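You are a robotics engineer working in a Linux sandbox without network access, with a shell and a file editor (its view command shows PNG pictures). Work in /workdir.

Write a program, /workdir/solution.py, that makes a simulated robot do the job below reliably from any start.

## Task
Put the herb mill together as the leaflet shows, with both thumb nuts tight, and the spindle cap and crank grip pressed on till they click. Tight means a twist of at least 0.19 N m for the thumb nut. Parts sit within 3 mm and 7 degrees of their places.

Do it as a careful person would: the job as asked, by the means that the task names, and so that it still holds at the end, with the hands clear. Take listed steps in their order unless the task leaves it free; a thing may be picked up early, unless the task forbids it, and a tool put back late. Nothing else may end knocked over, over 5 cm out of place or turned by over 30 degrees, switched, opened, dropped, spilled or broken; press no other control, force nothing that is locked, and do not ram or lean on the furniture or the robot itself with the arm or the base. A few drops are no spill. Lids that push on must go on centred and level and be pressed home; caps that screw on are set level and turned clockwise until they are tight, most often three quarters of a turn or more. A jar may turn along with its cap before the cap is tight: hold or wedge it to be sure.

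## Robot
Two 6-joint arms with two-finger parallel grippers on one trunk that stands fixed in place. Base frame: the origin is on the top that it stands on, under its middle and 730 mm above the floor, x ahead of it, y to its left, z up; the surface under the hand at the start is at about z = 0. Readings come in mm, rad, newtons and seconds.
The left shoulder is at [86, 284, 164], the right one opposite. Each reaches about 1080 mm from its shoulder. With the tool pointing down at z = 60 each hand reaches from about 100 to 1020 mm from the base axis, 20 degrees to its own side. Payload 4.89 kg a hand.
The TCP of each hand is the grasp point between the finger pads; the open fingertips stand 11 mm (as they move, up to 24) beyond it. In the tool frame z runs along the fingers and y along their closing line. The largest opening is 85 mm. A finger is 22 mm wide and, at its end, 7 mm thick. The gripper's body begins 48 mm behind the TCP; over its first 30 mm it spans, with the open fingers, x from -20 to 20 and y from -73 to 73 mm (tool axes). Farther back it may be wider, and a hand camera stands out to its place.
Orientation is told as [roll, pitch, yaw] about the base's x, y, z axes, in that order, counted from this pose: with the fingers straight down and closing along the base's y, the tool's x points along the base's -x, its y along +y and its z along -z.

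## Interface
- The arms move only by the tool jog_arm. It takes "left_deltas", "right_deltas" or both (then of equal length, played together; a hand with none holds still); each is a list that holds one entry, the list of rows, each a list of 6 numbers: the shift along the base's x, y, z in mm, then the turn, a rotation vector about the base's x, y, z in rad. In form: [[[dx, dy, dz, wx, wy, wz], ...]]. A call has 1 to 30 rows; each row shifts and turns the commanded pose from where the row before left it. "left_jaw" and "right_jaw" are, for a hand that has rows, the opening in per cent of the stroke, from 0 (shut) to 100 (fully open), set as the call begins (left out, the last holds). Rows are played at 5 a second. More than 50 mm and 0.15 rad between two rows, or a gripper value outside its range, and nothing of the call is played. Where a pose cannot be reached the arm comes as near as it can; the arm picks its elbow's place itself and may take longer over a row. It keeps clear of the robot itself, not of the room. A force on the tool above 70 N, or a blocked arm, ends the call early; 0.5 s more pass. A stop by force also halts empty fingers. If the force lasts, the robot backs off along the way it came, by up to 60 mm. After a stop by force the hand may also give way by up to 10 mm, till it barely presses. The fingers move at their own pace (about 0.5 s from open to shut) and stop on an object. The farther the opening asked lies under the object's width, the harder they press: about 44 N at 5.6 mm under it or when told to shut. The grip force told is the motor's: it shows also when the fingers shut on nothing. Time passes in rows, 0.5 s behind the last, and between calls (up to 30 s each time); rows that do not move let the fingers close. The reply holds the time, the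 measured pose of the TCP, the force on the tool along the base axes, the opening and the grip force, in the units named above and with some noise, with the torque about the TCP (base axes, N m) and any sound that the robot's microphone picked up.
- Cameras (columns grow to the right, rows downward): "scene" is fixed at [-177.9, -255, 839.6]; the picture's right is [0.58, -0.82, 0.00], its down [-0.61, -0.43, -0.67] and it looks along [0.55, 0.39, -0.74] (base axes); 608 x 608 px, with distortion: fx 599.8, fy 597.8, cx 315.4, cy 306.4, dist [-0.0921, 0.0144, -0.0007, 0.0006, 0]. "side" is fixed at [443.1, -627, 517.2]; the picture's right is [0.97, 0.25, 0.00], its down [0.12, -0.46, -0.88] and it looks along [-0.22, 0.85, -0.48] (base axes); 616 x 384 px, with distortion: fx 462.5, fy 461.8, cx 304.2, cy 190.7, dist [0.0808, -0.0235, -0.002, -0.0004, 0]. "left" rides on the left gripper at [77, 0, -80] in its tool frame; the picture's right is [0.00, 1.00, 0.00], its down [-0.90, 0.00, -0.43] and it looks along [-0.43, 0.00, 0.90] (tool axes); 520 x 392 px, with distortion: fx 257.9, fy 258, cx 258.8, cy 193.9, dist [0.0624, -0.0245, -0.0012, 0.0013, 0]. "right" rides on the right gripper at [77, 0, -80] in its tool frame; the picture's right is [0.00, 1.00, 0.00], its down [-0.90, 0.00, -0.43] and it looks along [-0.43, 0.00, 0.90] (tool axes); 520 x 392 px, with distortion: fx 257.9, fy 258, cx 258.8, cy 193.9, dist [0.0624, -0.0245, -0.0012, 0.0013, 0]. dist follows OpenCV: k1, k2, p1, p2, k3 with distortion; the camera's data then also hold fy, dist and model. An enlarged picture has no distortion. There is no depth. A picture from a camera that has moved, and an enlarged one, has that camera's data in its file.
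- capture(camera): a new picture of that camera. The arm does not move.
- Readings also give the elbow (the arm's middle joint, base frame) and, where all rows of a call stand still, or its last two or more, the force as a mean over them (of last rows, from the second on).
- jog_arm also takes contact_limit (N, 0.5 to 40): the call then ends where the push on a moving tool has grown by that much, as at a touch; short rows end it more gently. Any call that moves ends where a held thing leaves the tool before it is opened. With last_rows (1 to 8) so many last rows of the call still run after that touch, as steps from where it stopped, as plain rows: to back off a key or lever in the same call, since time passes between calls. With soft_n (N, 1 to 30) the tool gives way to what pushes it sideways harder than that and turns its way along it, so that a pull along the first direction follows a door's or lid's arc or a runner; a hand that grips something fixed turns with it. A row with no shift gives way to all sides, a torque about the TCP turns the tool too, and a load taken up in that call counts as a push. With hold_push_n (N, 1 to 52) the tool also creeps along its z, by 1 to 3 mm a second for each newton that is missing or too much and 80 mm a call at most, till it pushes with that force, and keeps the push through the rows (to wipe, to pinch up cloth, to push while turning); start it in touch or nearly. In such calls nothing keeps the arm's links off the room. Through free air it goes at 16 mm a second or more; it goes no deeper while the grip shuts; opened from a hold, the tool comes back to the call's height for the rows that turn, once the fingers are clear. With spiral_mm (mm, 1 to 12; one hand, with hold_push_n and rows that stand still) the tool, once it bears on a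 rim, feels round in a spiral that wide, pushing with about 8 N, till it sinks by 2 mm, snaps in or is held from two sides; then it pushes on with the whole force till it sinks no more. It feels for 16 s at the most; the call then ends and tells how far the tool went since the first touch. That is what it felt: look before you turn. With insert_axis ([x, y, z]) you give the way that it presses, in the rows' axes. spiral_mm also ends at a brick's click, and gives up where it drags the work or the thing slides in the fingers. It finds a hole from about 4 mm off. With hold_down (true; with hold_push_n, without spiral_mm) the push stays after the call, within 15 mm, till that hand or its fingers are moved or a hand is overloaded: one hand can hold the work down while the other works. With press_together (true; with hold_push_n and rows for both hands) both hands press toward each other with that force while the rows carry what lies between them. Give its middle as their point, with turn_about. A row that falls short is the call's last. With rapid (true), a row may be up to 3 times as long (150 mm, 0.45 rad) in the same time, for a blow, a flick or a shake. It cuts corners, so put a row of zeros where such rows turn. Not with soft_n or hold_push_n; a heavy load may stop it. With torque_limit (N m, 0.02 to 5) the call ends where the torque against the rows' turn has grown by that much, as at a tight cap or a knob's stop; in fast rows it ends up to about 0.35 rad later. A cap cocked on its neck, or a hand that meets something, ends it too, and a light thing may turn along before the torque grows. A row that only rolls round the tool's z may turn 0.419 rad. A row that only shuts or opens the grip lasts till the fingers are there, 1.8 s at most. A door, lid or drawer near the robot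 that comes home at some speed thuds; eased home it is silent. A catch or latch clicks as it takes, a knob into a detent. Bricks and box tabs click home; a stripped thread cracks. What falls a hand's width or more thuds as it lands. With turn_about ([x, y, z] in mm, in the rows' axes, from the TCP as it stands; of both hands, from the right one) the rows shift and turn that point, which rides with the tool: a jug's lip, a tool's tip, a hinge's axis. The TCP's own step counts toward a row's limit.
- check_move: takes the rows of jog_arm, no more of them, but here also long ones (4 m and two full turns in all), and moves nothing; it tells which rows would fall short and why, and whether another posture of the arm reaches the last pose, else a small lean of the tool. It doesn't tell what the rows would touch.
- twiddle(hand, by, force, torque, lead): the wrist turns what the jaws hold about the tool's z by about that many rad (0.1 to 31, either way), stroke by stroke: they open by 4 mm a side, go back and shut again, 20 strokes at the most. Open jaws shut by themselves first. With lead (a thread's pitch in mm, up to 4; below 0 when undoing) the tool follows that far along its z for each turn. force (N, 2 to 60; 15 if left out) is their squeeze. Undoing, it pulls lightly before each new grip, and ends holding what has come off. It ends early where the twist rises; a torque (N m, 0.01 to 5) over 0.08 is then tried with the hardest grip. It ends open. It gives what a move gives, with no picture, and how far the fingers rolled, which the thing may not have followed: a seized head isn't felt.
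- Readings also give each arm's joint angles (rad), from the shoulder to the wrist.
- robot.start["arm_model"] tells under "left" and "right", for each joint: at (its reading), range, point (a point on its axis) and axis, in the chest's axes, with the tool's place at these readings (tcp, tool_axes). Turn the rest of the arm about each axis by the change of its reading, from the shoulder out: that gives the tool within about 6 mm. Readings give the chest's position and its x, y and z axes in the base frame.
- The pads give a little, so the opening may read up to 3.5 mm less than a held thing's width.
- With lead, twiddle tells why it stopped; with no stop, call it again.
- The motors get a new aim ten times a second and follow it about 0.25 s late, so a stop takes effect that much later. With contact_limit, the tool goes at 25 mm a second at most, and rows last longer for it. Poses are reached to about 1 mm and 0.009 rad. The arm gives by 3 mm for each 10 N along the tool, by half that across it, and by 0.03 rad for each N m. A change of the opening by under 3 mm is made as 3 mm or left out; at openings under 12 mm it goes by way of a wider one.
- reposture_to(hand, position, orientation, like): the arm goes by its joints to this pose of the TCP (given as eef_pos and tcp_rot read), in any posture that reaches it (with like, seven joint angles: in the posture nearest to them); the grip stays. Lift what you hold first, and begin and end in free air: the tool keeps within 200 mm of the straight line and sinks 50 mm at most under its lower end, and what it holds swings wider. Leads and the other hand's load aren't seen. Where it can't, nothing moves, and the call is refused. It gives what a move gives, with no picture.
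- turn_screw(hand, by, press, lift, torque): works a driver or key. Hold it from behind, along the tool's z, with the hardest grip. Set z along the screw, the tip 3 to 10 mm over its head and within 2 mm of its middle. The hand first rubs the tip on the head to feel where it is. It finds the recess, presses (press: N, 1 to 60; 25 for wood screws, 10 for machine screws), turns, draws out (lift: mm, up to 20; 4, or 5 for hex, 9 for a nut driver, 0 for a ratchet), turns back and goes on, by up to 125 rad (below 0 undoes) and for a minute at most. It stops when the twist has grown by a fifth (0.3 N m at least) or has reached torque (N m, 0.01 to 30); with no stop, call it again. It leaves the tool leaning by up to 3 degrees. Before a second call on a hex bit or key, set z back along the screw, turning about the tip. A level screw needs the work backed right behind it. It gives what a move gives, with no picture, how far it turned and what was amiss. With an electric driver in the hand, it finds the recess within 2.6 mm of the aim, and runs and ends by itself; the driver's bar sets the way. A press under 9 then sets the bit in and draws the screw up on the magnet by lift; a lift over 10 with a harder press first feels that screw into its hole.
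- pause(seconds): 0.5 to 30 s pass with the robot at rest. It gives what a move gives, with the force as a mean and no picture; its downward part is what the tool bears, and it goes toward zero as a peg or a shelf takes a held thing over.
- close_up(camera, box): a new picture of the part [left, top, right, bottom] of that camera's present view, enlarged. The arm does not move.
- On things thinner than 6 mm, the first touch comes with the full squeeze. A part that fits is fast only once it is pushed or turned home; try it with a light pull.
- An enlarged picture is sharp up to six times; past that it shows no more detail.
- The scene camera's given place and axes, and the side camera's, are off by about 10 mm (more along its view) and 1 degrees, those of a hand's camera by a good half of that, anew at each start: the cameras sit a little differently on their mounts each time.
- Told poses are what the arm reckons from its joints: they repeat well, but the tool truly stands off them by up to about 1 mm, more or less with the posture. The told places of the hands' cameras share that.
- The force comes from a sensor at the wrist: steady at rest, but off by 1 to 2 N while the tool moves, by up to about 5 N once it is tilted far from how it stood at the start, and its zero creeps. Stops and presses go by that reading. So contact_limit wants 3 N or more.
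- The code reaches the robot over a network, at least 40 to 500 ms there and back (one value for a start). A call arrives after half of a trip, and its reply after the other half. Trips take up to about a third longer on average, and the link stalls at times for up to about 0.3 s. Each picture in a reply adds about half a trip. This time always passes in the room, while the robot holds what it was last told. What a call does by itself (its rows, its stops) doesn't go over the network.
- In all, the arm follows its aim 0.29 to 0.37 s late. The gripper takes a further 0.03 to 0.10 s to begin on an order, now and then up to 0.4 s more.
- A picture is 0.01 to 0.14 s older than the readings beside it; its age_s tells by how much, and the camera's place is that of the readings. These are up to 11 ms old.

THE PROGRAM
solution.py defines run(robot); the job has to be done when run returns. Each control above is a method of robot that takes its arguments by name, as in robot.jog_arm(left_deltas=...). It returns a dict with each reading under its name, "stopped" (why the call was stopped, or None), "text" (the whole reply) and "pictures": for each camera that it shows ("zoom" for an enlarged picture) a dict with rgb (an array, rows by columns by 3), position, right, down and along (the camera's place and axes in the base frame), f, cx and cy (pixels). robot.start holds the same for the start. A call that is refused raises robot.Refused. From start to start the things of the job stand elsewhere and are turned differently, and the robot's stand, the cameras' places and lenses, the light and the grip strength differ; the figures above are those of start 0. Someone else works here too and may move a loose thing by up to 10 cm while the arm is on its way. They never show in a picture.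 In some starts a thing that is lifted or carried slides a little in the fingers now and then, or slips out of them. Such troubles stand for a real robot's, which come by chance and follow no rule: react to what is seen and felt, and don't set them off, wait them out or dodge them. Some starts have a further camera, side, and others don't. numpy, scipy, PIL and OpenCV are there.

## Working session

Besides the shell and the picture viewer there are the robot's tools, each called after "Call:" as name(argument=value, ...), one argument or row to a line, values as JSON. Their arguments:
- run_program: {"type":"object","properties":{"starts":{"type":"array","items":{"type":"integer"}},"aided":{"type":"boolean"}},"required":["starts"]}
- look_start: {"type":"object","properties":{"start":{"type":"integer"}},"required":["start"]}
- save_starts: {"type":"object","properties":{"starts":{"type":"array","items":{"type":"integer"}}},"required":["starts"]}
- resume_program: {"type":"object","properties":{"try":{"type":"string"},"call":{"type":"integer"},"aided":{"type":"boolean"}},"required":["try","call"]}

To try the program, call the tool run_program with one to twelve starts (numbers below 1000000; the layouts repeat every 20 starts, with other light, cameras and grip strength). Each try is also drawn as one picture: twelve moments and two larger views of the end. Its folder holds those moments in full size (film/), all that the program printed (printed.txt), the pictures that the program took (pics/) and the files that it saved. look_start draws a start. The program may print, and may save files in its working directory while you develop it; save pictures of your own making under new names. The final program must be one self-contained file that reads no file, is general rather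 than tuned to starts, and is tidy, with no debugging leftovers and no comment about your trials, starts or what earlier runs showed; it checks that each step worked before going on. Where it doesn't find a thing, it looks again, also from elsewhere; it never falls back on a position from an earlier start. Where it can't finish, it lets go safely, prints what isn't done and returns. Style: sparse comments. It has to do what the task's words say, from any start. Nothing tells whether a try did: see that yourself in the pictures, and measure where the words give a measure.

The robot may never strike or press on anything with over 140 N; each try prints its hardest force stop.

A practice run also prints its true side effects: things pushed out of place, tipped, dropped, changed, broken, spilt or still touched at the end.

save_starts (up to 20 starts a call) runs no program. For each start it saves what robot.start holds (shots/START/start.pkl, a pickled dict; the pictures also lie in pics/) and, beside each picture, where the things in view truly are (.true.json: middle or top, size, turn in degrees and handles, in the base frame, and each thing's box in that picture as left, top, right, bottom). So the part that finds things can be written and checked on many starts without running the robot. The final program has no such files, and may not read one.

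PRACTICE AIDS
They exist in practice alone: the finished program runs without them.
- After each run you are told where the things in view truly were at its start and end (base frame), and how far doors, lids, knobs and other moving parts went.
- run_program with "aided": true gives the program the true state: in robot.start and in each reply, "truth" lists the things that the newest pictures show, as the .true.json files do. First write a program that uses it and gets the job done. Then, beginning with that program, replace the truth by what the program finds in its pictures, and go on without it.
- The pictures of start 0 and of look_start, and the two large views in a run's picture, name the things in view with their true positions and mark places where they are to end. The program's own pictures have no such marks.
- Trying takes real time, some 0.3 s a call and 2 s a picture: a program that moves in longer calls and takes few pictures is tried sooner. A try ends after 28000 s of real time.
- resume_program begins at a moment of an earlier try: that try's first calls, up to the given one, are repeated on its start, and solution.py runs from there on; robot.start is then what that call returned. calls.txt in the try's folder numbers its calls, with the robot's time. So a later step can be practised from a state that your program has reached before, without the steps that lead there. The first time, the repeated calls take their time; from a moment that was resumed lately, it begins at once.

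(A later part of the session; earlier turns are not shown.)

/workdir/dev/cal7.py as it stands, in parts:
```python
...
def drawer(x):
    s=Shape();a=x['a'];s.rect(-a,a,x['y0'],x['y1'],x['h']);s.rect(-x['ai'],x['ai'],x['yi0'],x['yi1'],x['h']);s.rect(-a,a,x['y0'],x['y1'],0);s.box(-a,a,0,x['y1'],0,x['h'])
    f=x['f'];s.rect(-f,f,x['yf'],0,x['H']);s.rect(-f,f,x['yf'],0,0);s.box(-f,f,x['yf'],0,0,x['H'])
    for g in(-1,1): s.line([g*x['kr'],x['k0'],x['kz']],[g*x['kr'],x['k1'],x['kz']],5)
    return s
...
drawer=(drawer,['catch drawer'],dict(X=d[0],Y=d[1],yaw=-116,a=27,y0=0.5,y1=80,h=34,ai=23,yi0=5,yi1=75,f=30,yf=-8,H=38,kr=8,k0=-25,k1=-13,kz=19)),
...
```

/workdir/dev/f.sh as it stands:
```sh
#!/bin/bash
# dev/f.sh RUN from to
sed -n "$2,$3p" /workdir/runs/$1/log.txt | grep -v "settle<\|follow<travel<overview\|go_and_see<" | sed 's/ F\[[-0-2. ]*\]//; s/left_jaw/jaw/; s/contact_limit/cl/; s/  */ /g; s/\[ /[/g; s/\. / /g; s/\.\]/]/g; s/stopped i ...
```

Call:
run_program(
  starts=[151,154,140,141,142,143,144,145,146,147,148,149],
)

```text
start 151: the program ran to its end; ended at 1317 s after 733 calls; force stops 0; side effects: none; picture: runs/053_start151/film.png
truly, at the start (base frame, mm): mill housing middle [350.0, 109.0, 52.0], turned -16.0 degrees; catch drawer middle [193.0, 387.0, 19.0], turned -92.0 degrees; spindle middle [411.0, 244.0, 59.0], turned -80.0 degrees; burr spring middle [155.0, 222.0, 6.0], turned -103.0 degrees; cone burr middle [228.0, -48.0, 10.0], turned 125.0 degrees; ring burr middle [371.0, 401.0, 15.0], turned -153.0 degrees; hopper middle [373.0, -174.0, 21.0], turned 22.0 degrees; crank middle [179.0, 70.0, 10.0], turned -174.0 degrees; thumb nut middle [389.0, -35.0, 11.0], turned 150.0 degrees; thumb nut middle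 [475.0, -44.0, 11.0], turned 87.0 degrees; spindle cap middle [337.0, -22.0, 8.0], turned 115.0 degrees; crank grip middle [94.0, -53.0, 16.0], turned 128.0 degrees; leaflet middle [681.0, -540.0, 148.0], turned -90.0 degrees; cornflower tea packet middle [460.0, -272.0, 10.0], turned -90.0 degrees; leaflet middle [610.0, 98.0, 133.0], turned -89.0 degrees; spindle stand middle [411.0, 244.0, 15.0], turned -80.0 degrees
truly, at the end (base frame, mm): mill housing middle [350.0, 110.0, 52.0], turned -17.0 degrees; catch drawer middle [350.0, 104.0, 29.0], turned -17.0 degrees; spindle middle [354.0, 122.0, 103.0], turned -107.0 degrees; burr spring middle [354.0, 121.0, 72.0], turned -123.0 degrees; cone burr middle [354.0, 122.0, 88.0], turned 114.0 degrees; ring burr middle [354.0, 121.0, 75.0], turned -155.0 degrees; hopper middle [354.0, 122.0, 111.0], turned -17.0 degrees; crank middle [388.0, 111.0, 144.0], turned -17.0 degrees; thumb nut middle [413.0, 104.0, 105.0], turned 151.0 degrees; thumb nut middle [294.0, 139.0, 105.0], turned 65.0 degrees; spindle cap middle [355.0, 122.0, 156.0], turned 113.0 degrees; crank grip middle [423.0, 101.0, 153.0], turned 124.0 degrees; cream mailer left back ear middle [411.0, -425.0, 2.0], turned to 0.0 degrees (shut 90.0, open 0.0); cream mailer back wall middle [413.0, -540.0, 2.0], turned to -0.0 degrees (shut 90.0, open 0.0); cream mailer middle [327.0, -540.0, 2.0], turned -90.0 degrees; cream mailer left outer wall middle [327.0, -417.0, 2.0], turned to -0.0 degrees (shut 90.0, open 0.0)
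truly, parts that move: cream mailer left back ear turns from 90 (shut) to 0 (open) degrees: 0 at the start, 0 to 0 on the way, 0 at the end; cream mailer back wall turns from 90 (shut) to 0 (open) degrees: -0 at the start, -0 to -0 on the way, -0 at the end; cream mailer left outer wall turns from 90 (shut) to 0 (open) degrees: -0 at the start, -0 to -0 on the way, -0 at the end; cream mailer left inner wall turns from 90 (shut) to 0 (open) degrees: 0 at the start, 0 to 0 on the way, 0 at the end; cream mailer left wall top turns from 90 (shut) to 0 (open) degrees: 0 at the start, 0 to 0 on the way, 0 at the end
Trying again: the drawer has shifted in the fingers
Trying again: the drawer is no longer where it was
The nut took a twist of 0.30 N m.
The nut took a twist of 0.32 N m.
The herb mill is together.

start 154: the program ran to its end; ended at 1143 s after 760 calls; force stops 0; side effects: none; picture: runs/053_start154/film.png
truly, at the start (base frame, mm): mill housing middle [374.0, 90.0, 52.0], turned 34.0 degrees; catch drawer middle [523.0, 420.0, 19.0], turned 50.0 degrees; spindle middle [412.0, 307.0, 59.0], turned -74.0 degrees; burr spring middle [229.0, 230.0, 6.0], turned 126.0 degrees; cone burr middle [136.0, 187.0, 10.0], turned -163.0 degrees; ring burr middle [322.0, 345.0, 15.0], turned -21.0 degrees; hopper middle [394.0, -114.0, 21.0], turned 79.0 degrees; crank middle [117.0, -6.0, 10.0], turned 132.0 degrees; thumb nut middle [227.0, -140.0, 11.0], turned -45.0 degrees; thumb nut middle [157.0, -137.0, 11.0], turned 33.0 degrees; spindle cap middle [218.0, 129.0, 8.0], turned -89.0 degrees; crank grip middle [218.0, -71.0, 16.0], turned 158.0 degrees; cornflower tea packet middle [460.0, -272.0, 10.0], turned -90.0 degrees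; leaflet middle [629.0, 100.0, 133.0], turned -90.0 degrees; leaflet middle [680.0, -540.0, 148.0], turned -90.0 degrees; cream mailer left lid wing middle [497.0, -437.0, 2.0], turned to 0.0 degrees (shut 90.0, open 0.0)
truly, at the end (base frame, mm): mill housing middle [373.0, 90.0, 52.0], turned 35.0 degrees; catch drawer middle [377.0, 86.0, 29.0], turned 35.0 degrees; spindle middle [366.0, 101.0, 103.0], turned -145.0 degrees; cone burr middle [366.0, 100.0, 88.0], turned -135.0 degrees; ring burr middle [366.0, 100.0, 75.0], turned -14.0 degrees; hopper middle [366.0, 101.0, 111.0], turned 34.0 degrees; crank middle [395.0, 121.0, 144.0], turned 35.0 degrees; thumb nut middle [315.0, 65.0, 105.0], turned -96.0 degrees; thumb nut middle [417.0, 136.0, 105.0], turned 17.0 degrees; spindle cap middle [367.0, 101.0, 156.0], turned -84.0 degrees; crank grip middle [425.0, 142.0, 153.0], turned 164.0 degrees; cream mailer left back ear middle [411.0, -425.0, 2.0], turned to 0.0 degrees (shut 90.0, open 0.0); cream mailer back wall middle [412.0, -540.0, 2.0], turned to -0.0 degrees (shut 90.0, open 0.0); cream mailer middle [327.0, -540.0, 2.0], turned -90.0 degrees; cream mailer left outer wall middle [327.0, -418.0, 2.0], turned to -0.0 degrees (shut 90.0, open 0.0); cream mailer left wall top middle [327.0, -385.0, 2.0], turned to 0.0 degrees (shut 90.0, open 0.0)
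truly, parts that move: cream mailer left lid wing turns from 90 (shut) to 0 (open) degrees: 0 at the start, 0 to 0 on the way, 0 at the end; cream mailer left back ear turns from 90 (shut) to 0 (open) degrees: 0 at the start, 0 to 0 on the way, 0 at the end; cream mailer back wall turns from 90 (shut) to 0 (open) degrees: -0 at the start, -0 to -0 on the way, -0 at the end; cream mailer left outer wall turns from 90 (shut) to 0 (open) degrees: -0 at the start, -0 to -0 on the way, -0 at the end; cream mailer left inner wall turns from 90 (shut) to 0 (open) degrees: 0 at the start, 0 to 0 on the way, 0 at the end; cream mailer left wall top turns from 90 (shut) to 0 (open) degrees: 0 at the start, 0 to 0 on the way, 0 at the end
The nut took a twist of 0.34 N m.
The nut took a twist of 0.33 N m.
Trying again: it is not yet as it should be
The herb mill is together.

start 140: the program ran to its end; ended at 1261 s after 642 calls; force stops 0; side effects: none; picture: runs/053_start140/film.png
truly, at the start (base frame, mm): mill housing middle [415.0, 122.0, 52.0], turned 97.0 degrees; catch drawer middle [384.0, 435.0, 19.0], turned -140.0 degrees; spindle middle [361.0, 318.0, 59.0], turned -70.0 degrees; burr spring middle [189.0, 124.0, 6.0], turned -82.0 degrees; cone burr middle [193.0, 310.0, 10.0], turned -35.0 degrees; ring burr middle [286.0, 198.0, 15.0], turned -81.0 degrees; hopper middle [459.0, -95.0, 21.0], turned -87.0 degrees; crank middle [254.0, -58.0, 10.0], turned -81.0 degrees; thumb nut middle [222.0, 38.0, 11.0], turned -29.0 degrees; thumb nut middle [327.0, -8.0, 11.0], turned 119.0 degrees; spindle cap middle [184.0, -60.0, 8.0], turned 179.0 degrees; crank grip middle [243.0, -139.0, 16.0], turned 57.0 degrees; leaflet middle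 [613.0, 169.0, 133.0], turned -91.0 degrees; cornflower tea packet middle [460.0, -222.0, 10.0], turned -90.0 degrees; marigold tea packet middle [360.0, -222.0, 10.0], turned -90.0 degrees; cream mailer left lid wing middle [497.0, -387.0, 2.0], turned to 0.0 degrees (shut 90.0, open 0.0)
truly, at the end (base frame, mm): mill housing middle [368.0, 90.0, 52.0], turned 96.0 degrees; catch drawer middle [374.0, 91.0, 29.0], turned 96.0 degrees; spindle middle [356.0, 90.0, 103.0], turned -83.0 degrees; cone burr middle [356.0, 89.0, 88.0], turned -44.0 degrees; ring burr middle [355.0, 89.0, 75.0], turned -74.0 degrees; hopper middle [356.0, 89.0, 111.0], turned -84.0 degrees; crank middle [351.0, 124.0, 143.0], turned 97.0 degrees; thumb nut middle [349.0, 150.0, 105.0], turned -47.0 degrees; thumb nut middle [362.0, 27.0, 105.0], turned 70.0 degrees; spindle cap middle [356.0, 91.0, 156.0], turned -175.0 degrees; crank grip middle [346.0, 161.0, 153.0], turned 63.0 degrees; cream mailer back wall middle [412.0, -490.0, 2.0], turned to -0.0 degrees (shut 90.0, open 0.0); cream mailer middle [327.0, -490.0, 2.0], turned -90.0 degrees; cream mailer left back ear middle [411.0, -375.0, 2.0], turned to 0.0 degrees (shut 90.0, open 0.0); cream mailer lid middle [496.0, -490.0, 2.0], turned to -0.0 degrees (shut 90.0, open 0.0); cream mailer right back ear middle [411.0, -605.0, 2.0], turned to 0.0 degrees (shut 90.0, open 0.0)
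truly, parts that move: cream mailer left lid wing turns from 90 (shut) to 0 (open) degrees: 0 at the start, 0 to 0 on the way, 0 at the end; cream mailer back wall turns from 90 (shut) to 0 (open) degrees: -0 at the start, -0 to -0 on the way, -0 at the end; cream mailer left back ear turns from 90 (shut) to 0 (open) degrees: 0 at the start, 0 to 0 on the way, 0 at the end; cream mailer lid turns from 90 (shut) to 0 (open) degrees: -0 at the start, -0 to -0 on the way, -0 at the end; cream mailer left inner wall turns from 90 (shut) to 0 (open) degrees: 0 at the start, 0 to 0 on the way, 0 at the end; cream mailer left wall top turns from 90 (shut) to 0 (open) degrees: 0 at the start, 0 to 0 on the way, 0 at the end; cream mailer right back ear turns from 90 (shut) to 0 (open) degrees: 0 at the start, 0 to 0 on the way, 0 at the end
The nut took a twist of 0.32 N m.
The nut took a twist of 0.32 N m.
Trying again: the grip has shifted in the fingers
The herb mill is together.

start 141: the program ran to its end; ended at 1312 s after 630 calls; force stops 0; side effects: none; picture: runs/053_start141/film.png
truly, at the start (base frame, mm): mill housing middle [403.0, 105.0, 52.0], turned -153.0 degrees; catch drawer middle [363.0, 389.0, 19.0], turned -97.0 degrees; spindle middle [427.0, 273.0, 59.0], turned -111.0 degrees; burr spring middle [199.0, 95.0, 6.0], turned 28.0 degrees; cone burr middle [484.0, 371.0, 10.0], turned 135.0 degrees; ring burr middle [148.0, 287.0, 15.0], turned -17.0 degrees; hopper middle [342.0, -85.0, 21.0], turned 145.0 degrees; crank middle [189.0, 19.0, 10.0], turned 101.0 degrees; thumb nut middle [361.0, -190.0, 11.0], turned 9.0 degrees; thumb nut middle [133.0, 15.0, 11.0], turned 131.0 degrees; spindle cap middle [483.0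, -103.0, 8.0], turned 54.0 degrees; crank grip middle [566.0, -166.0, 16.0], turned -122.0 degrees; cornflower tea packet middle [460.0, -272.0, 10.0], turned -90.0 degrees; spindle stand middle [427.0, 273.0, 15.0], turned -111.0 degrees; leaflet middle [625.0, 81.0, 133.0], turned -92.0 degrees; leaflet middle [680.0, -540.0, 148.0], turned -90.0 degrees
truly, at the end (base frame, mm): mill housing middle [403.0, 104.0, 52.0], turned -152.0 degrees; catch drawer middle [401.0, 109.0, 29.0], turned -152.0 degrees; spindle middle [409.0, 92.0, 103.0], turned -150.0 degrees; cone burr middle [409.0, 93.0, 88.0], turned 127.0 degrees; ring burr middle [409.0, 93.0, 75.0], turned -23.0 degrees; hopper middle [410.0, 93.0, 111.0], turned -152.0 degrees; crank middle [379.0, 75.0, 144.0], turned -150.0 degrees; thumb nut middle [354.0, 64.0, 105.0], turned 12.0 degrees; thumb nut middle [464.0, 122.0, 105.0], turned 105.0 degrees; spindle cap middle [409.0, 92.0, 156.0], turned 52.0 degrees; crank grip middle [347.0, 57.0, 153.0], turned -90.0 degrees; cream mailer left back ear middle [411.0, -425.0, 2.0], turned to 0.0 degrees (shut 90.0, open 0.0); cream mailer back wall middle [412.0, -540.0, 2.0], turned to -0.0 degrees (shut 90.0, open 0.0); leaflet middle [625.0, 81.0, 133.0], turned -92.0 degrees; cream mailer middle [327.0, -540.0, 2.0], turned -90.0 degrees; cream mailer left outer wall middle [327.0, -418.0, 2.0], turned to -0.0 degrees (shut 90.0, open 0.0)
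truly, parts that move: cream mailer left back ear turns from 90 (shut) to 0 (open) degrees: 0 at the start, 0 to 0 on the way, 0 at the end; cream mailer back wall turns from 90 (shut) to 0 (open) degrees: -0 at the start, -0 to -0 on the way, -0 at the end; cream mailer left outer wall turns from 90 (shut) to 0 (open) degrees: -0 at the start, -0 to -0 on the way, -0 at the end; cream mailer left lid wing turns from 90 (shut) to 0 (open) degrees: 0 at the start, 0 to 0 on the way, 0 at the end; cream mailer left inner wall turns from 90 (shut) to 0 (open) degrees: 0 at the start, 0 to 0 on the way, 0 at the end
Trying again: the grip is no longer where it was
The nut took a twist of 0.32 N m.
The nut took a twist of 0.33 N m.
The herb mill is together.

start 142: the program ran to its end; ended at 1287 s after 733 calls; force stops 0; side effects: none; picture: runs/053_start142/film.png
truly, at the start (base frame, mm): mill housing middle [274.0, 108.0, 52.0], turned 27.0 degrees; catch drawer middle [311.0, 356.0, 19.0], turned -116.0 degrees; spindle middle [428.0, 149.0, 59.0], turned -101.0 degrees; burr spring middle [478.0, 423.0, 6.0], turned -149.0 degrees; cone burr middle [294.0, -55.0, 10.0], turned 125.0 degrees; ring burr middle [386.0, 258.0, 15.0], turned 75.0 degrees; hopper middle [443.0, -77.0, 21.0], turned 92.0 degrees; crank middle [154.0, -112.0, 10.0], turned 85.0 degrees; thumb nut middle [378.0, -96.0, 11.0], turned -107.0 degrees; spindle cap middle [103.0, -31.0, 8.0], turned -46.0 degrees; crank grip middle [458.0, 38.0, 16.0], turned -54.0 degrees; leaflet middle [628.0, 100.0, 133.0], turned -90.0 degrees; spindle stand middle [428.0, 149.0, 15.0], turned -101.0 degrees; cornflower tea packet middle [460.0, -272.0, 10.0], turned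 -90.0 degrees; marigold tea packet middle [360.0, -272.0, 10.0], turned -90.0 degrees
truly, at the end (base frame, mm): mill housing middle [295.0, 73.0, 52.0], turned 27.0 degrees; catch drawer middle [298.0, 69.0, 29.0], turned 27.0 degrees; spindle middle [290.0, 85.0, 103.0], turned -62.0 degrees; burr spring middle [290.0, 84.0, 72.0], turned -151.0 degrees; cone burr middle [290.0, 84.0, 88.0], turned 128.0 degrees; ring burr middle [289.0, 85.0, 75.0], turned 74.0 degrees; hopper middle [290.0, 85.0, 111.0], turned 28.0 degrees; crank middle [321.0, 101.0, 144.0], turned 28.0 degrees; thumb nut middle [234.0, 56.0, 105.0], turned -131.0 degrees; spindle cap middle [291.0, 85.0, 156.0], turned 42.0 degrees; crank grip middle [353.0, 118.0, 153.0], turned -59.0 degrees; cream mailer left back ear middle [411.0, -425.0, 2.0], turned to 0.0 degrees (shut 90.0, open 0.0); cream mailer back wall middle [413.0, -540.0, 2.0], turned to -0.0 degrees (shut 90.0, open 0.0); cream mailer middle [327.0, -540.0, 2.0], turned -90.0 degrees; cream mailer left outer wall middle [327.0, -417.0, 2.0], turned to -0.0 degrees (shut 90.0, open 0.0); cream mailer left wall top middle [327.0, -385.0, 2.0], turned to 0.0 degrees (shut 90.0, open 0.0)
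truly, parts that move: cream mailer left back ear turns from 90 (shut) to 0 (open) degrees: 0 at the start, 0 to 0 on the way, 0 at the end; cream mailer back wall turns from 90 (shut) to 0 (open) degrees: -0 at the start, -0 to -0 on the way, -0 at the end; cream mailer left outer wall turns from 90 (shut) to 0 (open) degrees: -0 at the start, -0 to -0 on the way, -0 at the end; cream mailer left wall top turns from 90 (shut) to 0 (open) degrees: 0 at the start, 0 to 0 on the way, 0 at the end; cream mailer left inner wall turns from 90 (shut) to 0 (open) degrees: 0 at the start, 0 to 0 on the way, 0 at the end
Trying again: the spring is no longer where it was
The nut took a twist of 0.35 N m.
The nut took a twist of 0.32 N m.
Trying again: the cap slipped out of the fingers
Trying again: the cap slipped out of the fingers
The herb mill is together.

start 143: the program ran to its end; ended at 1153 s after 657 calls; force stops 0; side effects: none; picture: runs/053_start143/film.png
truly, at the start (base frame, mm): mill housing middle [223.0, 192.0, 52.0], turned -113.0 degrees; catch drawer middle [218.0, 417.0, 19.0], turned -151.0 degrees; spindle middle [375.0, 211.0, 59.0], turned -59.0 degrees; burr spring middle [134.0, 64.0, 6.0], turned 173.0 degrees; cone burr middle [54.0, 283.0, 10.0], turned -97.0 degrees; ring burr middle [372.0, 321.0, 15.0], turned 95.0 degrees; hopper middle [352.0, -139.0, 21.0], turned -86.0 degrees; crank middle [271.0, -71.0, 10.0], turned 64.0 degrees; thumb nut middle [201.0, 7.0, 11.0], turned 23.0 degrees; thumb nut middle [78.0, 82.0, 11.0], turned 19.0 degrees; spindle cap middle [252.0, -146.0, 8.0], turned -156.0 degrees; crank grip middle [131.0, -117.0, 16.0], turned 121.0 degrees; leaflet middle [534.0, 115.0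, 133.0], turned -90.0 degrees; spindle stand middle [375.0, 211.0, 15.0], turned -59.0 degrees; cornflower tea packet middle [360.0, -272.0, 10.0], turned -90.0 degrees; marigold tea packet middle [260.0, -272.0, 10.0], turned -90.0 degrees
truly, at the end (base frame, mm): mill housing middle [316.0, 63.0, 52.0], turned -106.0 degrees; catch drawer middle [310.0, 64.0, 29.0], turned -106.0 degrees; spindle middle [328.0, 59.0, 103.0], turned -16.0 degrees; cone burr middle [328.0, 59.0, 88.0], turned -156.0 degrees; ring burr middle [328.0, 59.0, 75.0], turned 93.0 degrees; hopper middle [328.0, 59.0, 111.0], turned -106.0 degrees; crank middle [319.0, 26.0, 144.0], turned -106.0 degrees; thumb nut middle [311.0, 0.0, 105.0], turned 29.0 degrees; thumb nut middle [345.0, 119.0, 105.0], turned 85.0 degrees; spindle cap middle [328.0, 58.0, 156.0], turned -157.0 degrees; crank grip middle [309.0, -10.0, 153.0], turned 122.0 degrees; leaflet middle [580.0, -540.0, 148.0], turned -90.0 degrees; cream mailer left lid wing middle [397.0, -437.0, 2.0], turned to 0.0 degrees (shut 90.0, open 0.0); cream mailer lid middle [396.0, -540.0, 2.0], turned to -0.0 degrees (shut 90.0, open 0.0); cream mailer left back ear middle [311.0, -425.0, 2.0], turned to 0.0 degrees (shut 90.0, open 0.0); cream mailer back wall middle [312.0, -540.0, 2.0], turned to -0.0 degrees (shut 90.0, open 0.0)
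truly, parts that move: cream mailer left lid wing turns from 90 (shut) to 0 (open) degrees: 0 at the start, 0 to 0 on the way, 0 at the end; cream mailer lid turns from 90 (shut) to 0 (open) degrees: -0 at the start, -0 to -0 on the way, -0 at the end; cream mailer left back ear turns from 90 (shut) to 0 (open) degrees: 0 at the start, 0 to 0 on the way, 0 at the end; cream mailer left inner wall turns from 90 (shut) to 0 (open) degrees: 0 at the start, 0 to 0 on the way, 0 at the end; cream mailer back wall turns from 90 (shut) to 0 (open) degrees: -0 at the start, -0 to -0 on the way, -0 at the end
The nut took a twist of 0.36 N m.
The nut took a twist of 0.35 N m.
The herb mill is together.

start 144: the program ran to its end; ended at 1312 s after 799 calls; force stops 0; side effects: none; picture: runs/053_start144/film.png
truly, at the start (base frame, mm): mill housing middle [370.0, 254.0, 52.0], turned 90.0 degrees; catch drawer middle [194.0, 344.0, 19.0], turned 171.0 degrees; spindle middle [376.0, 433.0, 59.0], turned -109.0 degrees; burr spring middle [275.0, 370.0, 6.0], turned -177.0 degrees; cone burr middle [199.0, 536.0, 10.0], turned -130.0 degrees; ring burr middle [452.0, 550.0, 15.0], turned -79.0 degrees; hopper middle [370.0, -7.0, 21.0], turned -96.0 degrees; crank middle [31.0, 114.0, 10.0], turned 31.0 degrees; thumb nut middle [235.0, 217.0, 11.0], turned 178.0 degrees; thumb nut middle [480.0, 14.0, 11.0], turned -174.0 degrees; spindle cap middle [319.0, 138.0, 8.0], turned -114.0 degrees; crank grip middle [76.0, 192.0, 16.0], turned -105.0 degrees; cornflower tea packet middle [410.0, -122.0, 10.0], turned -90.0 degrees; leaflet middle [577.0, 288.0, 133.0], turned -88.0 degrees; spindle stand middle [376.0, 433.0, 15.0], turned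 -109.0 degrees; marigold tea packet middle [310.0, -122.0, 10.0], turned -90.0 degrees
truly, at the end (base frame, mm): mill housing middle [321.0, 200.0, 52.0], turned 97.0 degrees; catch drawer middle [326.0, 202.0, 29.0], turned 97.0 degrees; spindle middle [308.0, 200.0, 103.0], turned -82.0 degrees; burr spring middle [308.0, 199.0, 72.0], turned -166.0 degrees; cone burr middle [308.0, 199.0, 88.0], turned -102.0 degrees; ring burr middle [308.0, 199.0, 75.0], turned -70.0 degrees; hopper middle [308.0, 199.0, 111.0], turned -83.0 degrees; crank middle [303.0, 234.0, 144.0], turned 98.0 degrees; thumb nut middle [316.0, 137.0, 105.0], turned 103.0 degrees; thumb nut middle [301.0, 260.0, 105.0], turned 157.0 degrees; spindle cap middle [308.0, 200.0, 156.0], turned -106.0 degrees; crank grip middle [298.0, 270.0, 153.0], turned -66.0 degrees; cream mailer right back ear middle [361.0, -505.0, 2.0], turned to 0.0 degrees (shut 90.0, open 0.0); cream mailer right lid wing middle [447.0, -493.0, 2.0], turned to 0.0 degrees (shut 90.0, open 0.0); cream mailer back wall middle [363.0, -390.0, 2.0], turned to -0.0 degrees (shut 90.0, open 0.0); cream mailer lid middle [446.0, -390.0, 2.0], turned to -0.0 degrees (shut 90.0, open 0.0)
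truly, parts that move: cream mailer back wall turns from 90 (shut) to 0 (open) degrees: -0 at the start, -0 to -0 on the way, -0 at the end; cream mailer lid turns from 90 (shut) to 0 (open) degrees: -0 at the start, -0 to -0 on the way, -0 at the end; cream mailer tuck flap turns from 90 (shut) to 0 (open) degrees: -0 at the start, -0 to -0 on the way, -0 at the end; cream mailer right back ear turns from 90 (shut) to 0 (open) degrees: 0 at the start, 0 to 0 on the way, 0 at the end; cream mailer right lid wing turns from 90 (shut) to 0 (open) degrees: 0 at the start, 0 to 0 on the way, 0 at the end; cream mailer left inner wall turns from 90 (shut) to 0 (open) degrees: 0 at the start, 0 to 0 on the way, 0 at the end; cream mailer left lid wing turns from 90 (shut) to 0 (open) degrees: 0 at the start, 0 to 0 on the way, 0 at the end
Trying again: the crank is no longer where it was
Trying again: the cone slipped out of the fingers
The nut took a twist of 0.32 N m.
Trying again: the nut slipped out of the fingers
The nut took a twist of 0.37 N m.
The herb mill is together.

start 145: the program ran to its end; ended at 952 s after 565 calls; force stops 0; side effects: none; picture: runs/053_start145/film.png
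truly, at the start (base frame, mm): mill housing middle [378.0, 100.0, 52.0], turned -90.0 degrees; catch drawer middle [142.0, 242.0, 19.0], turned -144.0 degrees; spindle middle [452.0, 249.0, 59.0], turned -82.0 degrees; burr spring middle [344.0, 233.0, 6.0], turned -52.0 degrees; cone burr middle [190.0, 99.0, 10.0], turned 39.0 degrees; ring burr middle [368.0, 295.0, 15.0], turned 40.0 degrees; hopper middle [411.0, -80.0, 21.0], turned 91.0 degrees; crank middle [204.0, -63.0, 10.0], turned -41.0 degrees; thumb nut middle [332.0, -209.0, 11.0], turned 150.0 degrees; thumb nut middle [229.0, 185.0, 11.0], turned 87.0 degrees; spindle cap middle [303.0, -27.0, 8.0], turned 68.0 degrees; crank grip middle [226.0, 43.0, 16.0], turned -145.0 degrees; spindle stand middle [452.0, 249.0, 15.0], turned -82.0 degrees; leaflet middle [623.0, 39.0, 133.0], turned -88.0 degrees; cornflower tea packet middle [460.0, -272.0, 10.0], turned -90.0 degrees; marigold tea packet middle [360.0, -272.0, 10.0], turned -90.0 degrees
truly, at the end (base frame, mm): mill housing middle [377.0, 99.0, 52.0], turned -90.0 degrees; catch drawer middle [371.0, 100.0, 29.0], turned -90.0 degrees; spindle middle [389.0, 99.0, 103.0], turned -92.0 degrees; burr spring middle [389.0, 99.0, 72.0], turned -53.0 degrees; cone burr middle [389.0, 99.0, 88.0], turned 36.0 degrees; ring burr middle [390.0, 99.0, 75.0], turned 41.0 degrees; hopper middle [389.0, 99.0, 111.0], turned 90.0 degrees; crank middle [388.0, 64.0, 144.0], turned -92.0 degrees; thumb nut middle [389.0, 37.0, 105.0], turned 127.0 degrees; thumb nut middle [390.0, 161.0, 105.0], turned 67.0 degrees; spindle cap middle [389.0, 98.0, 156.0], turned 68.0 degrees; crank grip middle [387.0, 27.0, 153.0], turned -144.0 degrees; cream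 mailer left back ear middle [411.0, -425.0, 2.0], turned to 0.0 degrees (shut 90.0, open 0.0); cream mailer back wall middle [413.0, -540.0, 2.0], turned to -0.0 degrees (shut 90.0, open 0.0); cream mailer middle [327.0, -540.0, 2.0], turned -90.0 degrees; cream mailer left outer wall middle [327.0, -417.0, 2.0], turned to -0.0 degrees (shut 90.0, open 0.0)
truly, parts that move: cream mailer left back ear turns from 90 (shut) to 0 (open) degrees: 0 at the start, 0 to 0 on the way, 0 at the end; cream mailer back wall turns from 90 (shut) to 0 (open) degrees: -0 at the start, -0 to -0 on the way, -0 at the end; cream mailer left outer wall turns from 90 (shut) to 0 (open) degrees: -0 at the start, -0 to -0 on the way, -0 at the end; cream mailer left inner wall turns from 90 (shut) to 0 (open) degrees: 0 at the start, 0 to 0 on the way, 0 at the end
The nut took a twist of 0.32 N m.
The nut took a twist of 0.34 N m.
The herb mill is together.

start 146: the program ran to its end; ended at 1234 s after 642 calls; force stops 0; side effects: none; picture: runs/053_start146/film.png
truly, at the start (base frame, mm): mill housing middle [343.0, 179.0, 52.0], turned -94.0 degrees; catch drawer middle [387.0, 441.0, 19.0], turned 18.0 degrees; spindle middle [364.0, 327.0, 59.0], turned -62.0 degrees; burr spring middle [233.0, 117.0, 6.0], turned -133.0 degrees; cone burr middle [236.0, 214.0, 10.0], turned 178.0 degrees; ring burr middle [130.0, 154.0, 15.0], turned 84.0 degrees; hopper middle [409.0, -1.0, 21.0], turned -88.0 degrees; crank middle [132.0, -25.0, 10.0], turned -116.0 degrees; thumb nut middle [463.0, 187.0, 11.0], turned 20.0 degrees; thumb nut middle [204.0, -3.0, 11.0], turned -53.0 degrees; spindle cap middle [255.0, 14.0, 8.0], turned 52.0 degrees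; crank grip middle [501.0, -159.0, 16.0], turned 109.0 degrees; spindle stand middle [364.0, 327.0, 15.0], turned -62.0 degrees; leaflet middle [619.0, 169.0, 133.0], turned -87.0 degrees; cornflower tea packet middle [460.0, -222.0, 10.0], turned -90.0 degrees; marigold tea packet middle [360.0, -222.0, 10.0], turned -90.0 degrees
truly, at the end (base frame, mm): mill housing middle [343.0, 179.0, 52.0], turned -94.0 degrees; catch drawer middle [337.0, 179.0, 29.0], turned -94.0 degrees; spindle middle [355.0, 177.0, 103.0], turned -91.0 degrees; burr spring middle [356.0, 178.0, 72.0], turned -175.0 degrees; cone burr middle [355.0, 178.0, 88.0], turned 152.0 degrees; ring burr middle [355.0, 178.0, 75.0], turned 82.0 degrees; hopper middle [355.0, 178.0, 111.0], turned -95.0 degrees; crank middle [354.0, 143.0, 144.0], turned -91.0 degrees; thumb nut middle [360.0, 240.0, 105.0], turned -36.0 degrees; thumb nut middle [350.0, 116.0, 105.0], turned -81.0 degrees; spindle cap middle [355.0, 177.0, 156.0], turned 48.0 degrees; crank grip middle [353.0, 106.0, 153.0], turned 104.0 degrees; cream mailer back wall middle [413.0, -490.0, 2.0], turned to -0.0 degrees (shut 90.0, open 0.0); cream mailer middle [327.0, -490.0, 2.0], turned -90.0 degrees; cream mailer left back ear middle [411.0, -375.0, 2.0], turned to 0.0 degrees (shut 90.0, open 0.0); cream mailer lid middle [496.0, -490.0, 2.0], turned to -0.0 degrees (shut 90.0, open 0.0)
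truly, parts that move: cream mailer back wall turns from 90 (shut) to 0 (open) degrees: -0 at the start, -0 to -0 on the way, -0 at the end; cream mailer left back ear turns from 90 (shut) to 0 (open) degrees: 0 at the start, 0 to 0 on the way, 0 at the end; cream mailer lid turns from 90 (shut) to 0 (open) degrees: -0 at the start, -0 to -0 on the way, -0 at the end; cream mailer left inner wall turns from 90 (shut) to 0 (open) degrees: 0 at the start, 0 to 0 on the way, 0 at the end; cream mailer left lid wing turns from 90 (shut) to 0 (open) degrees: 0 at the start, 0 to 0 on the way, 0 at the end
Trying again: the ring is no longer where it was
Trying again: the spring did not go on
Trying again: the spring did not go on
The nut took a twist of 0.34 N m.
The nut took a twist of 0.33 N m.
The herb mill is together.

start 147: the program ran to its end; ended at 1115 s after 599 calls; force stops 0; side effects: none; picture: runs/053_start147/film.png
truly, at the start (base frame, mm): mill housing middle [340.0, 87.0, 52.0], turned -97.0 degrees; catch drawer middle [174.0, 140.0, 19.0], turned -30.0 degrees; spindle middle [435.0, 302.0, 59.0], turned -89.0 degrees; burr spring middle [280.0, 371.0, 6.0], turned 118.0 degrees; cone burr middle [91.0, 281.0, 10.0], turned -80.0 degrees; ring burr middle [401.0, 421.0, 15.0], turned -35.0 degrees; hopper middle [440.0, -138.0, 21.0], turned 76.0 degrees; crank middle [266.0, -85.0, 10.0], turned 55.0 degrees; thumb nut middle [351.0, -87.0, 11.0], turned -117.0 degrees; thumb nut middle [259.0, -174.0, 11.0], turned 51.0 degrees; spindle cap middle [169.0, -24.0, 8.0], turned 33.0 degrees; crank grip middle [341.0, -139.0, 16.0], turned 83.0 degrees; spindle stand middle [435.0, 302.0, 15.0], turned -89.0 degrees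; leaflet middle [631.0, 146.0, 133.0], turned -89.0 degrees; cornflower tea packet middle [460.0, -272.0, 10.0], turned -90.0 degrees; marigold tea packet middle [360.0, -272.0, 10.0], turned -90.0 degrees
truly, at the end (base frame, mm): mill housing middle [340.0, 86.0, 52.0], turned -97.0 degrees; catch drawer middle [335.0, 88.0, 29.0], turned -97.0 degrees; spindle middle [353.0, 84.0, 103.0], turned -100.0 degrees; cone burr middle [353.0, 85.0, 88.0], turned -87.0 degrees; ring burr middle [353.0, 84.0, 75.0], turned -41.0 degrees; hopper middle [353.0, 85.0, 111.0], turned 83.0 degrees; crank middle [347.0, 50.0, 144.0], turned -99.0 degrees; thumb nut middle [360.0, 146.0, 105.0], turned -145.0 degrees; thumb nut middle [345.0, 23.0, 105.0], turned 6.0 degrees; spindle cap middle [353.0, 84.0, 156.0], turned 42.0 degrees; crank grip middle [341.0, 14.0, 153.0], turned 72.0 degrees; cream mailer left back ear middle [411.0, -425.0, 2.0], turned to 0.0 degrees (shut 90.0, open 0.0); cream mailer back wall middle [413.0, -540.0, 2.0], turned to -0.0 degrees (shut 90.0, open 0.0); cream mailer middle [327.0, -540.0, 2.0], turned -90.0 degrees; cream mailer left outer wall middle [327.0, -417.0, 2.0], turned to -0.0 degrees (shut 90.0, open 0.0); cream mailer left wall top middle [327.0, -385.0, 2.0], turned to 0.0 degrees (shut 90.0, open 0.0)
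truly, parts that move: cream mailer left back ear turns from 90 (shut) to 0 (open) degrees: 0 at the start, 0 to 0 on the way, 0 at the end; cream mailer back wall turns from 90 (shut) to 0 (open) degrees: -0 at the start, -0 to -0 on the way, -0 at the end; cream mailer left outer wall turns from 90 (shut) to 0 (open) degrees: -0 at the start, -0 to -0 on the way, -0 at the end; cream mailer left inner wall turns from 90 (shut) to 0 (open) degrees: 0 at the start, 0 to 0 on the way, 0 at the end; cream mailer left wall top turns from 90 (shut) to 0 (open) degrees: 0 at the start, 0 to 0 on the way, 0 at the end
The nut took a twist of 0.37 N m.
The nut took a twist of 0.35 N m.
The herb mill is together.

start 148: the program ran to its end; ended at 1157 s after 703 calls; force stops 0; side effects: none; picture: runs/053_start148/film.png
truly, at the start (base frame, mm): mill housing middle [399.0, 31.0, 52.0], turned -87.0 degrees; catch drawer middle [251.0, 283.0, 19.0], turned 86.0 degrees; spindle middle [340.0, 164.0, 59.0], turned -94.0 degrees; cone burr middle [244.0, -15.0, 10.0], turned 118.0 degrees; ring burr middle [505.0, 388.0, 15.0], turned -178.0 degrees; hopper middle [566.0, -192.0, 21.0], turned -178.0 degrees; crank middle [168.0, 111.0, 10.0], turned 111.0 degrees; thumb nut middle [443.0, -109.0, 11.0], turned 15.0 degrees; thumb nut middle [258.0, 50.0, 11.0], turned -168.0 degrees; spindle cap middle [166.0, -41.0, 8.0], turned 33.0 degrees; crank grip middle [276.0, -132.0, 16.0], turned 81.0 degrees; leaflet middle [615.0, 121.0, 133.0], turned -95.0 degrees; cornflower tea packet middle [460.0, -272.0, 10.0], turned -90.0 degrees; marigold tea packet middle [360.0, -272.0, 10.0], turned -90.0 degrees
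truly, at the end (base frame, mm): mill housing middle [398.0, 31.0, 52.0], turned -87.0 degrees; catch drawer middle [392.0, 31.0, 29.0], turned -87.0 degrees; spindle middle [410.0, 30.0, 103.0], turned -87.0 degrees; cone burr middle [410.0, 31.0, 88.0], turned 163.0 degrees; ring burr middle [410.0, 31.0, 75.0], turned -173.0 degrees; hopper middle [410.0, 30.0, 111.0], turned 93.0 degrees; crank middle [413.0, -5.0, 143.0], turned -87.0 degrees; thumb nut middle [407.0, 93.0, 105.0], turned -6.0 degrees; thumb nut middle [413.0, -31.0, 105.0], turned -54.0 degrees; spindle cap middle [410.0, 29.0, 156.0], turned 36.0 degrees; crank grip middle [415.0, -41.0, 152.0], turned 85.0 degrees; cream mailer left back ear middle [411.0, -425.0, 2.0], turned to 0.0 degrees (shut 90.0, open 0.0); cream mailer back wall middle [413.0, -540.0, 2.0], turned to -0.0 degrees (shut 90.0, open 0.0); cream mailer middle [327.0, -540.0, 2.0], turned -90.0 degrees; cream mailer left outer wall middle [327.0, -417.0, 2.0], turned to -0.0 degrees (shut 90.0, open 0.0); cream mailer left wall top middle [327.0, -385.0, 2.0], turned to 0.0 degrees (shut 90.0, open 0.0)
truly, parts that move: cream mailer left back ear turns from 90 (shut) to 0 (open) degrees: 0 at the start, 0 to 0 on the way, 0 at the end; cream mailer back wall turns from 90 (shut) to 0 (open) degrees: -0 at the start, -0 to -0 on the way, -0 at the end; cream mailer left outer wall turns from 90 (shut) to 0 (open) degrees: -0 at the start, -0 to -0 on the way, -0 at the end; cream mailer left wall top turns from 90 (shut) to 0 (open) degrees: 0 at the start, 0 to 0 on the way, 0 at the end; cream mailer left lid wing turns from 90 (shut) to 0 (open) degrees: 0 at the start, 0 to 0 on the way, 0 at the end; cream mailer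 left inner wall turns from 90 (shut) to 0 (open) degrees: 0 at the start, 0 to 0 on the way, 0 at the end
The nut took a twist of 0.32 N m.
The nut took a twist of 0.35 N m.
The herb mill is together.

start 149: the program ran to its end; ended at 982 s after 626 calls; force stops 0; side effects: none; picture: runs/053_start149/film.png
truly, at the start (base frame, mm): mill housing middle [413.0, 74.0, 52.0], turned 157.0 degrees; catch drawer middle [212.0, 394.0, 19.0], turned -45.0 degrees; spindle middle [359.0, 292.0, 59.0], turned -125.0 degrees; burr spring middle [180.0, 221.0, 6.0], turned 178.0 degrees; cone burr middle [251.0, 191.0, 10.0], turned -168.0 degrees; ring burr middle [500.0, 427.0, 15.0], turned -87.0 degrees; hopper middle [567.0, -183.0, 21.0], turned -14.0 degrees; crank middle [154.0, -155.0, 10.0], turned -160.0 degrees; thumb nut middle [371.0, -121.0, 11.0], turned 66.0 degrees; thumb nut middle [295.0, -196.0, 11.0], turned 13.0 degrees; spindle cap middle [380.0, -60.0, 8.0], turned -149.0 degrees; crank grip middle [238.0, 59.0, 16.0], turned -17.0 degrees; leaflet middle [633.0, 120.0, 133.0], turned -90.0 degrees; cornflower tea packet middle [460.0, -272.0, 10.0], turned -90.0 degrees; spindle stand middle [359.0, 292.0, 15.0], turned -125.0 degrees; marigold tea packet middle [360.0, -272.0, 10.0], turned -90.0 degrees
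truly, at the end (base frame, mm): mill housing middle [413.0, 72.0, 52.0], turned 157.0 degrees; catch drawer middle [415.0, 78.0, 29.0], turned 157.0 degrees; spindle middle [408.0, 61.0, 103.0], turned -113.0 degrees; cone burr middle [408.0, 61.0, 88.0], turned -163.0 degrees; ring burr middle [408.0, 61.0, 75.0], turned -79.0 degrees; hopper middle [408.0, 61.0, 111.0], turned -23.0 degrees; crank middle [376.0, 74.0, 144.0], turned 157.0 degrees; thumb nut middle [465.0, 37.0, 105.0], turned 54.0 degrees; thumb nut middle [351.0, 85.0, 105.0], turned 9.0 degrees; spindle cap middle [407.0, 61.0, 156.0], turned -142.0 degrees; crank grip middle [342.0, 89.0, 153.0], turned -6.0 degrees; cream mailer left back ear middle [411.0, -425.0, 2.0], turned to 0.0 degrees (shut 90.0, open 0.0); cream mailer back wall middle [412.0, -540.0, 2.0], turned to -0.0 degrees (shut 90.0, open 0.0); cream mailer middle [327.0, -540.0, 2.0], turned -90.0 degrees; cream mailer left outer wall middle [327.0, -418.0, 2.0], turned to -0.0 degrees (shut 90.0, open 0.0); cream mailer left wall top middle [327.0, -385.0, 2.0], turned to 0.0 degrees (shut 90.0, open 0.0)
truly, parts that move: cream mailer left back ear turns from 90 (shut) to 0 (open) degrees: 0 at the start, 0 to 0 on the way, 0 at the end; cream mailer back wall turns from 90 (shut) to 0 (open) degrees: -0 at the start, -0 to -0 on the way, -0 at the end; cream mailer left outer wall turns from 90 (shut) to 0 (open) degrees: -0 at the start, -0 to -0 on the way, -0 at the end; cream mailer left lid wing turns from 90 (shut) to 0 (open) degrees: 0 at the start, 0 to 0 on the way, 0 at the end; cream mailer left inner wall turns from 90 (shut) to 0 (open) degrees: 0 at the start, 0 to 0 on the way, 0 at the end; cream mailer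 left wall top turns from 90 (shut) to 0 (open) degrees: 0 at the start, 0 to 0 on the way, 0 at the end
The nut took a twist of 0.30 N m.
The nut took a twist of 0.34 N m.
The herb mill is together.
```

```bash
cd /workdir
n=$(grep -n "== slip_on spring" runs/053_start146/log.txt | head -1 | cut -d: -f1); dev/f.sh 053_start146 $n $((n+62)) 175 | grep -v "check_mill<\|follow<"
```

```text
== slip_on spring
 fit55 inspect<see spring q0.83 d[0.2 0 0 0 0 0 ] at [233.5 116.8 0 ] yaw 0.0
 fit56 take<lift spring q0.80 d[0.8 0.2 0 0 0 0 ] at [234.3 117 0 ] yaw 0.0
#186 t303 take<lift<fetch l [233.7 116.2 26.7] [0 -0 -15] w30.8 g0 cl=7 
#190 t309 set_opening<take<lift l [233.6 116.2 26.1] [0 -0 -15] w14.5 g38 jaw=0 
#191 t311 rise<lift<fetch l [233.3 116.5 66 ] [0 -0 -15] w14.5 g38 
 fit57 check_hold<lift spring q0.42 d[0 -0 -0.2 0 0 0 ] at [233.1 116.6 39.7] yaw 0.0
 fit58 check_hold<lift spring q0.66 d[0 -0 6.4 0 0 0 ] at [233.1 116.6 38.3] yaw 0.0
 fit59 check_hold<approach spring q0.58 d[-0 0 0 0 0 -0] at [356.2 178.6 162.8] yaw -4.1
 fit60 check_hold<approach spring q0.71 d[-0 0 8.6 0 0 -0 ] at [356.2 178.6 163.3] yaw -4.1
#197 t320 lower<slip_on<fit l [356.9 178.4 160.6] [0 -0 -19] w14.0 g39 cl=4  TOUCH
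#199 t339 lower<slip_on<fit l [360.2 178.6 160.3] [0 -0 -20] w14.0 g38 F[0 0 7] hold_push_n=6 spiral_mm=3 the left tool went since the first touch: [2.9, 0.4, -0.2]
#200 t341 rise<lower<slip_on l [358.6 178.3 191.3] [0 -0 -19] w14.0 g38 
 fit63 check_hold<lower spring q0.64 d[-0 0 -0 0 0 0] at [358.4 178.4 164.1] yaw -4.2
 fit64 check_hold<lower spring q0.65 d[0 -0 8.3 0 0 0 ] at [358.4 178.4 164.4] yaw -4.2
 fit65 measure_mill<lower housing q0.89 d[-0.3 0 0 0 0 -0.1] at [355.9 178 0 ] yaw -94.3
 fit66 measure_mill<lower spindle q0.91 d[0 -0 -0 0.1 0.1 0.3] at [355.9 178 48 ] yaw -93.9
!! slip_on: the spring did not go on
#207 t348 rise<back_off<fit l [392.7 161.7 179.3] [0 20 -19] w14.0 g38 
== slip_on spring
 fit67 check_hold<approach spring q0.64 d[0 0 -0 0 0 -0] at [355.8 178.2 163.5] yaw -4.3
 fit68 check_hold<approach spring q0.67 d[-0 -0 8.3 0 0 -0 ] at [355.8 178.2 163.8] yaw -4.3
#215 t360 lower<slip_on<fit l [356.3 177.8 160.7] [-0 0 -19] w14.0 g38 cl=4  TOUCH
#217 t378 lower<slip_on<fit l [358.6 177.1 160.5] [-0 -0 -20] w14.0 g39 F[-0 -0 5] hold_push_n=6 spiral_mm=3 the left tool went since the first touch: [2.3, 0.0, -0.1]
#218 t380 rise<lower<slip_on l [358.4 177.2 192.4] [-0 -0 -20] w14.0 g39 
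 fit71 check_hold<lower spring q0.65 d[-0 -0 0 0 0 -0] at [358.2 177.3 165.2] yaw -4.7
 fit72 check_hold<lower spring q0.65 d[-0 -0 8 0 0 -0] at [358.2 177.3 165.2] yaw -4.7
 fit73 measure_mill<lower housing q0.89 d[0.1 0.2 0 0 0 -0 ] at [356.1 177.9 0 ] yaw -94.3
 fit74 measure_mill<lower spindle q0.92 d[-0 0 -0 0 0 3.8] at [356.1 177.9 48 ] yaw -90.1
!! slip_on: the spring did not go on
#225 t388 rise<back_off<fit l [392.4 161.9 178.5] [0 20 -19] w14.0 g39 
== set_down 
!! set_down: the spring slipped out of the fingers
== slip_on spring
#230 t396 overview<search<find l [316.8 19.3 199.2] [0 25 -90] w85.1 g0 
 candidates spring fit75 0.93@326,60,t0 0.35@159,8,t0 0.29@274,87,t0 0.27@316,-51,t90
 fit76 fallen spring 0.65@326,60,t0,y0 0.18@323,67,t90,y-39 0.18@321,64,t90,y-14 0.18@325,67,t90,y-60
 fit77 take<lift spring q0.68 d[-0.8 0.2 0 0 0 0 ] at [325.4 60.3 0 ] yaw 0.0
#242 t411 take<lift<fetch l [326.2 60.2 26.4] [0 0 -75] w31.3 g0 cl=7 
```

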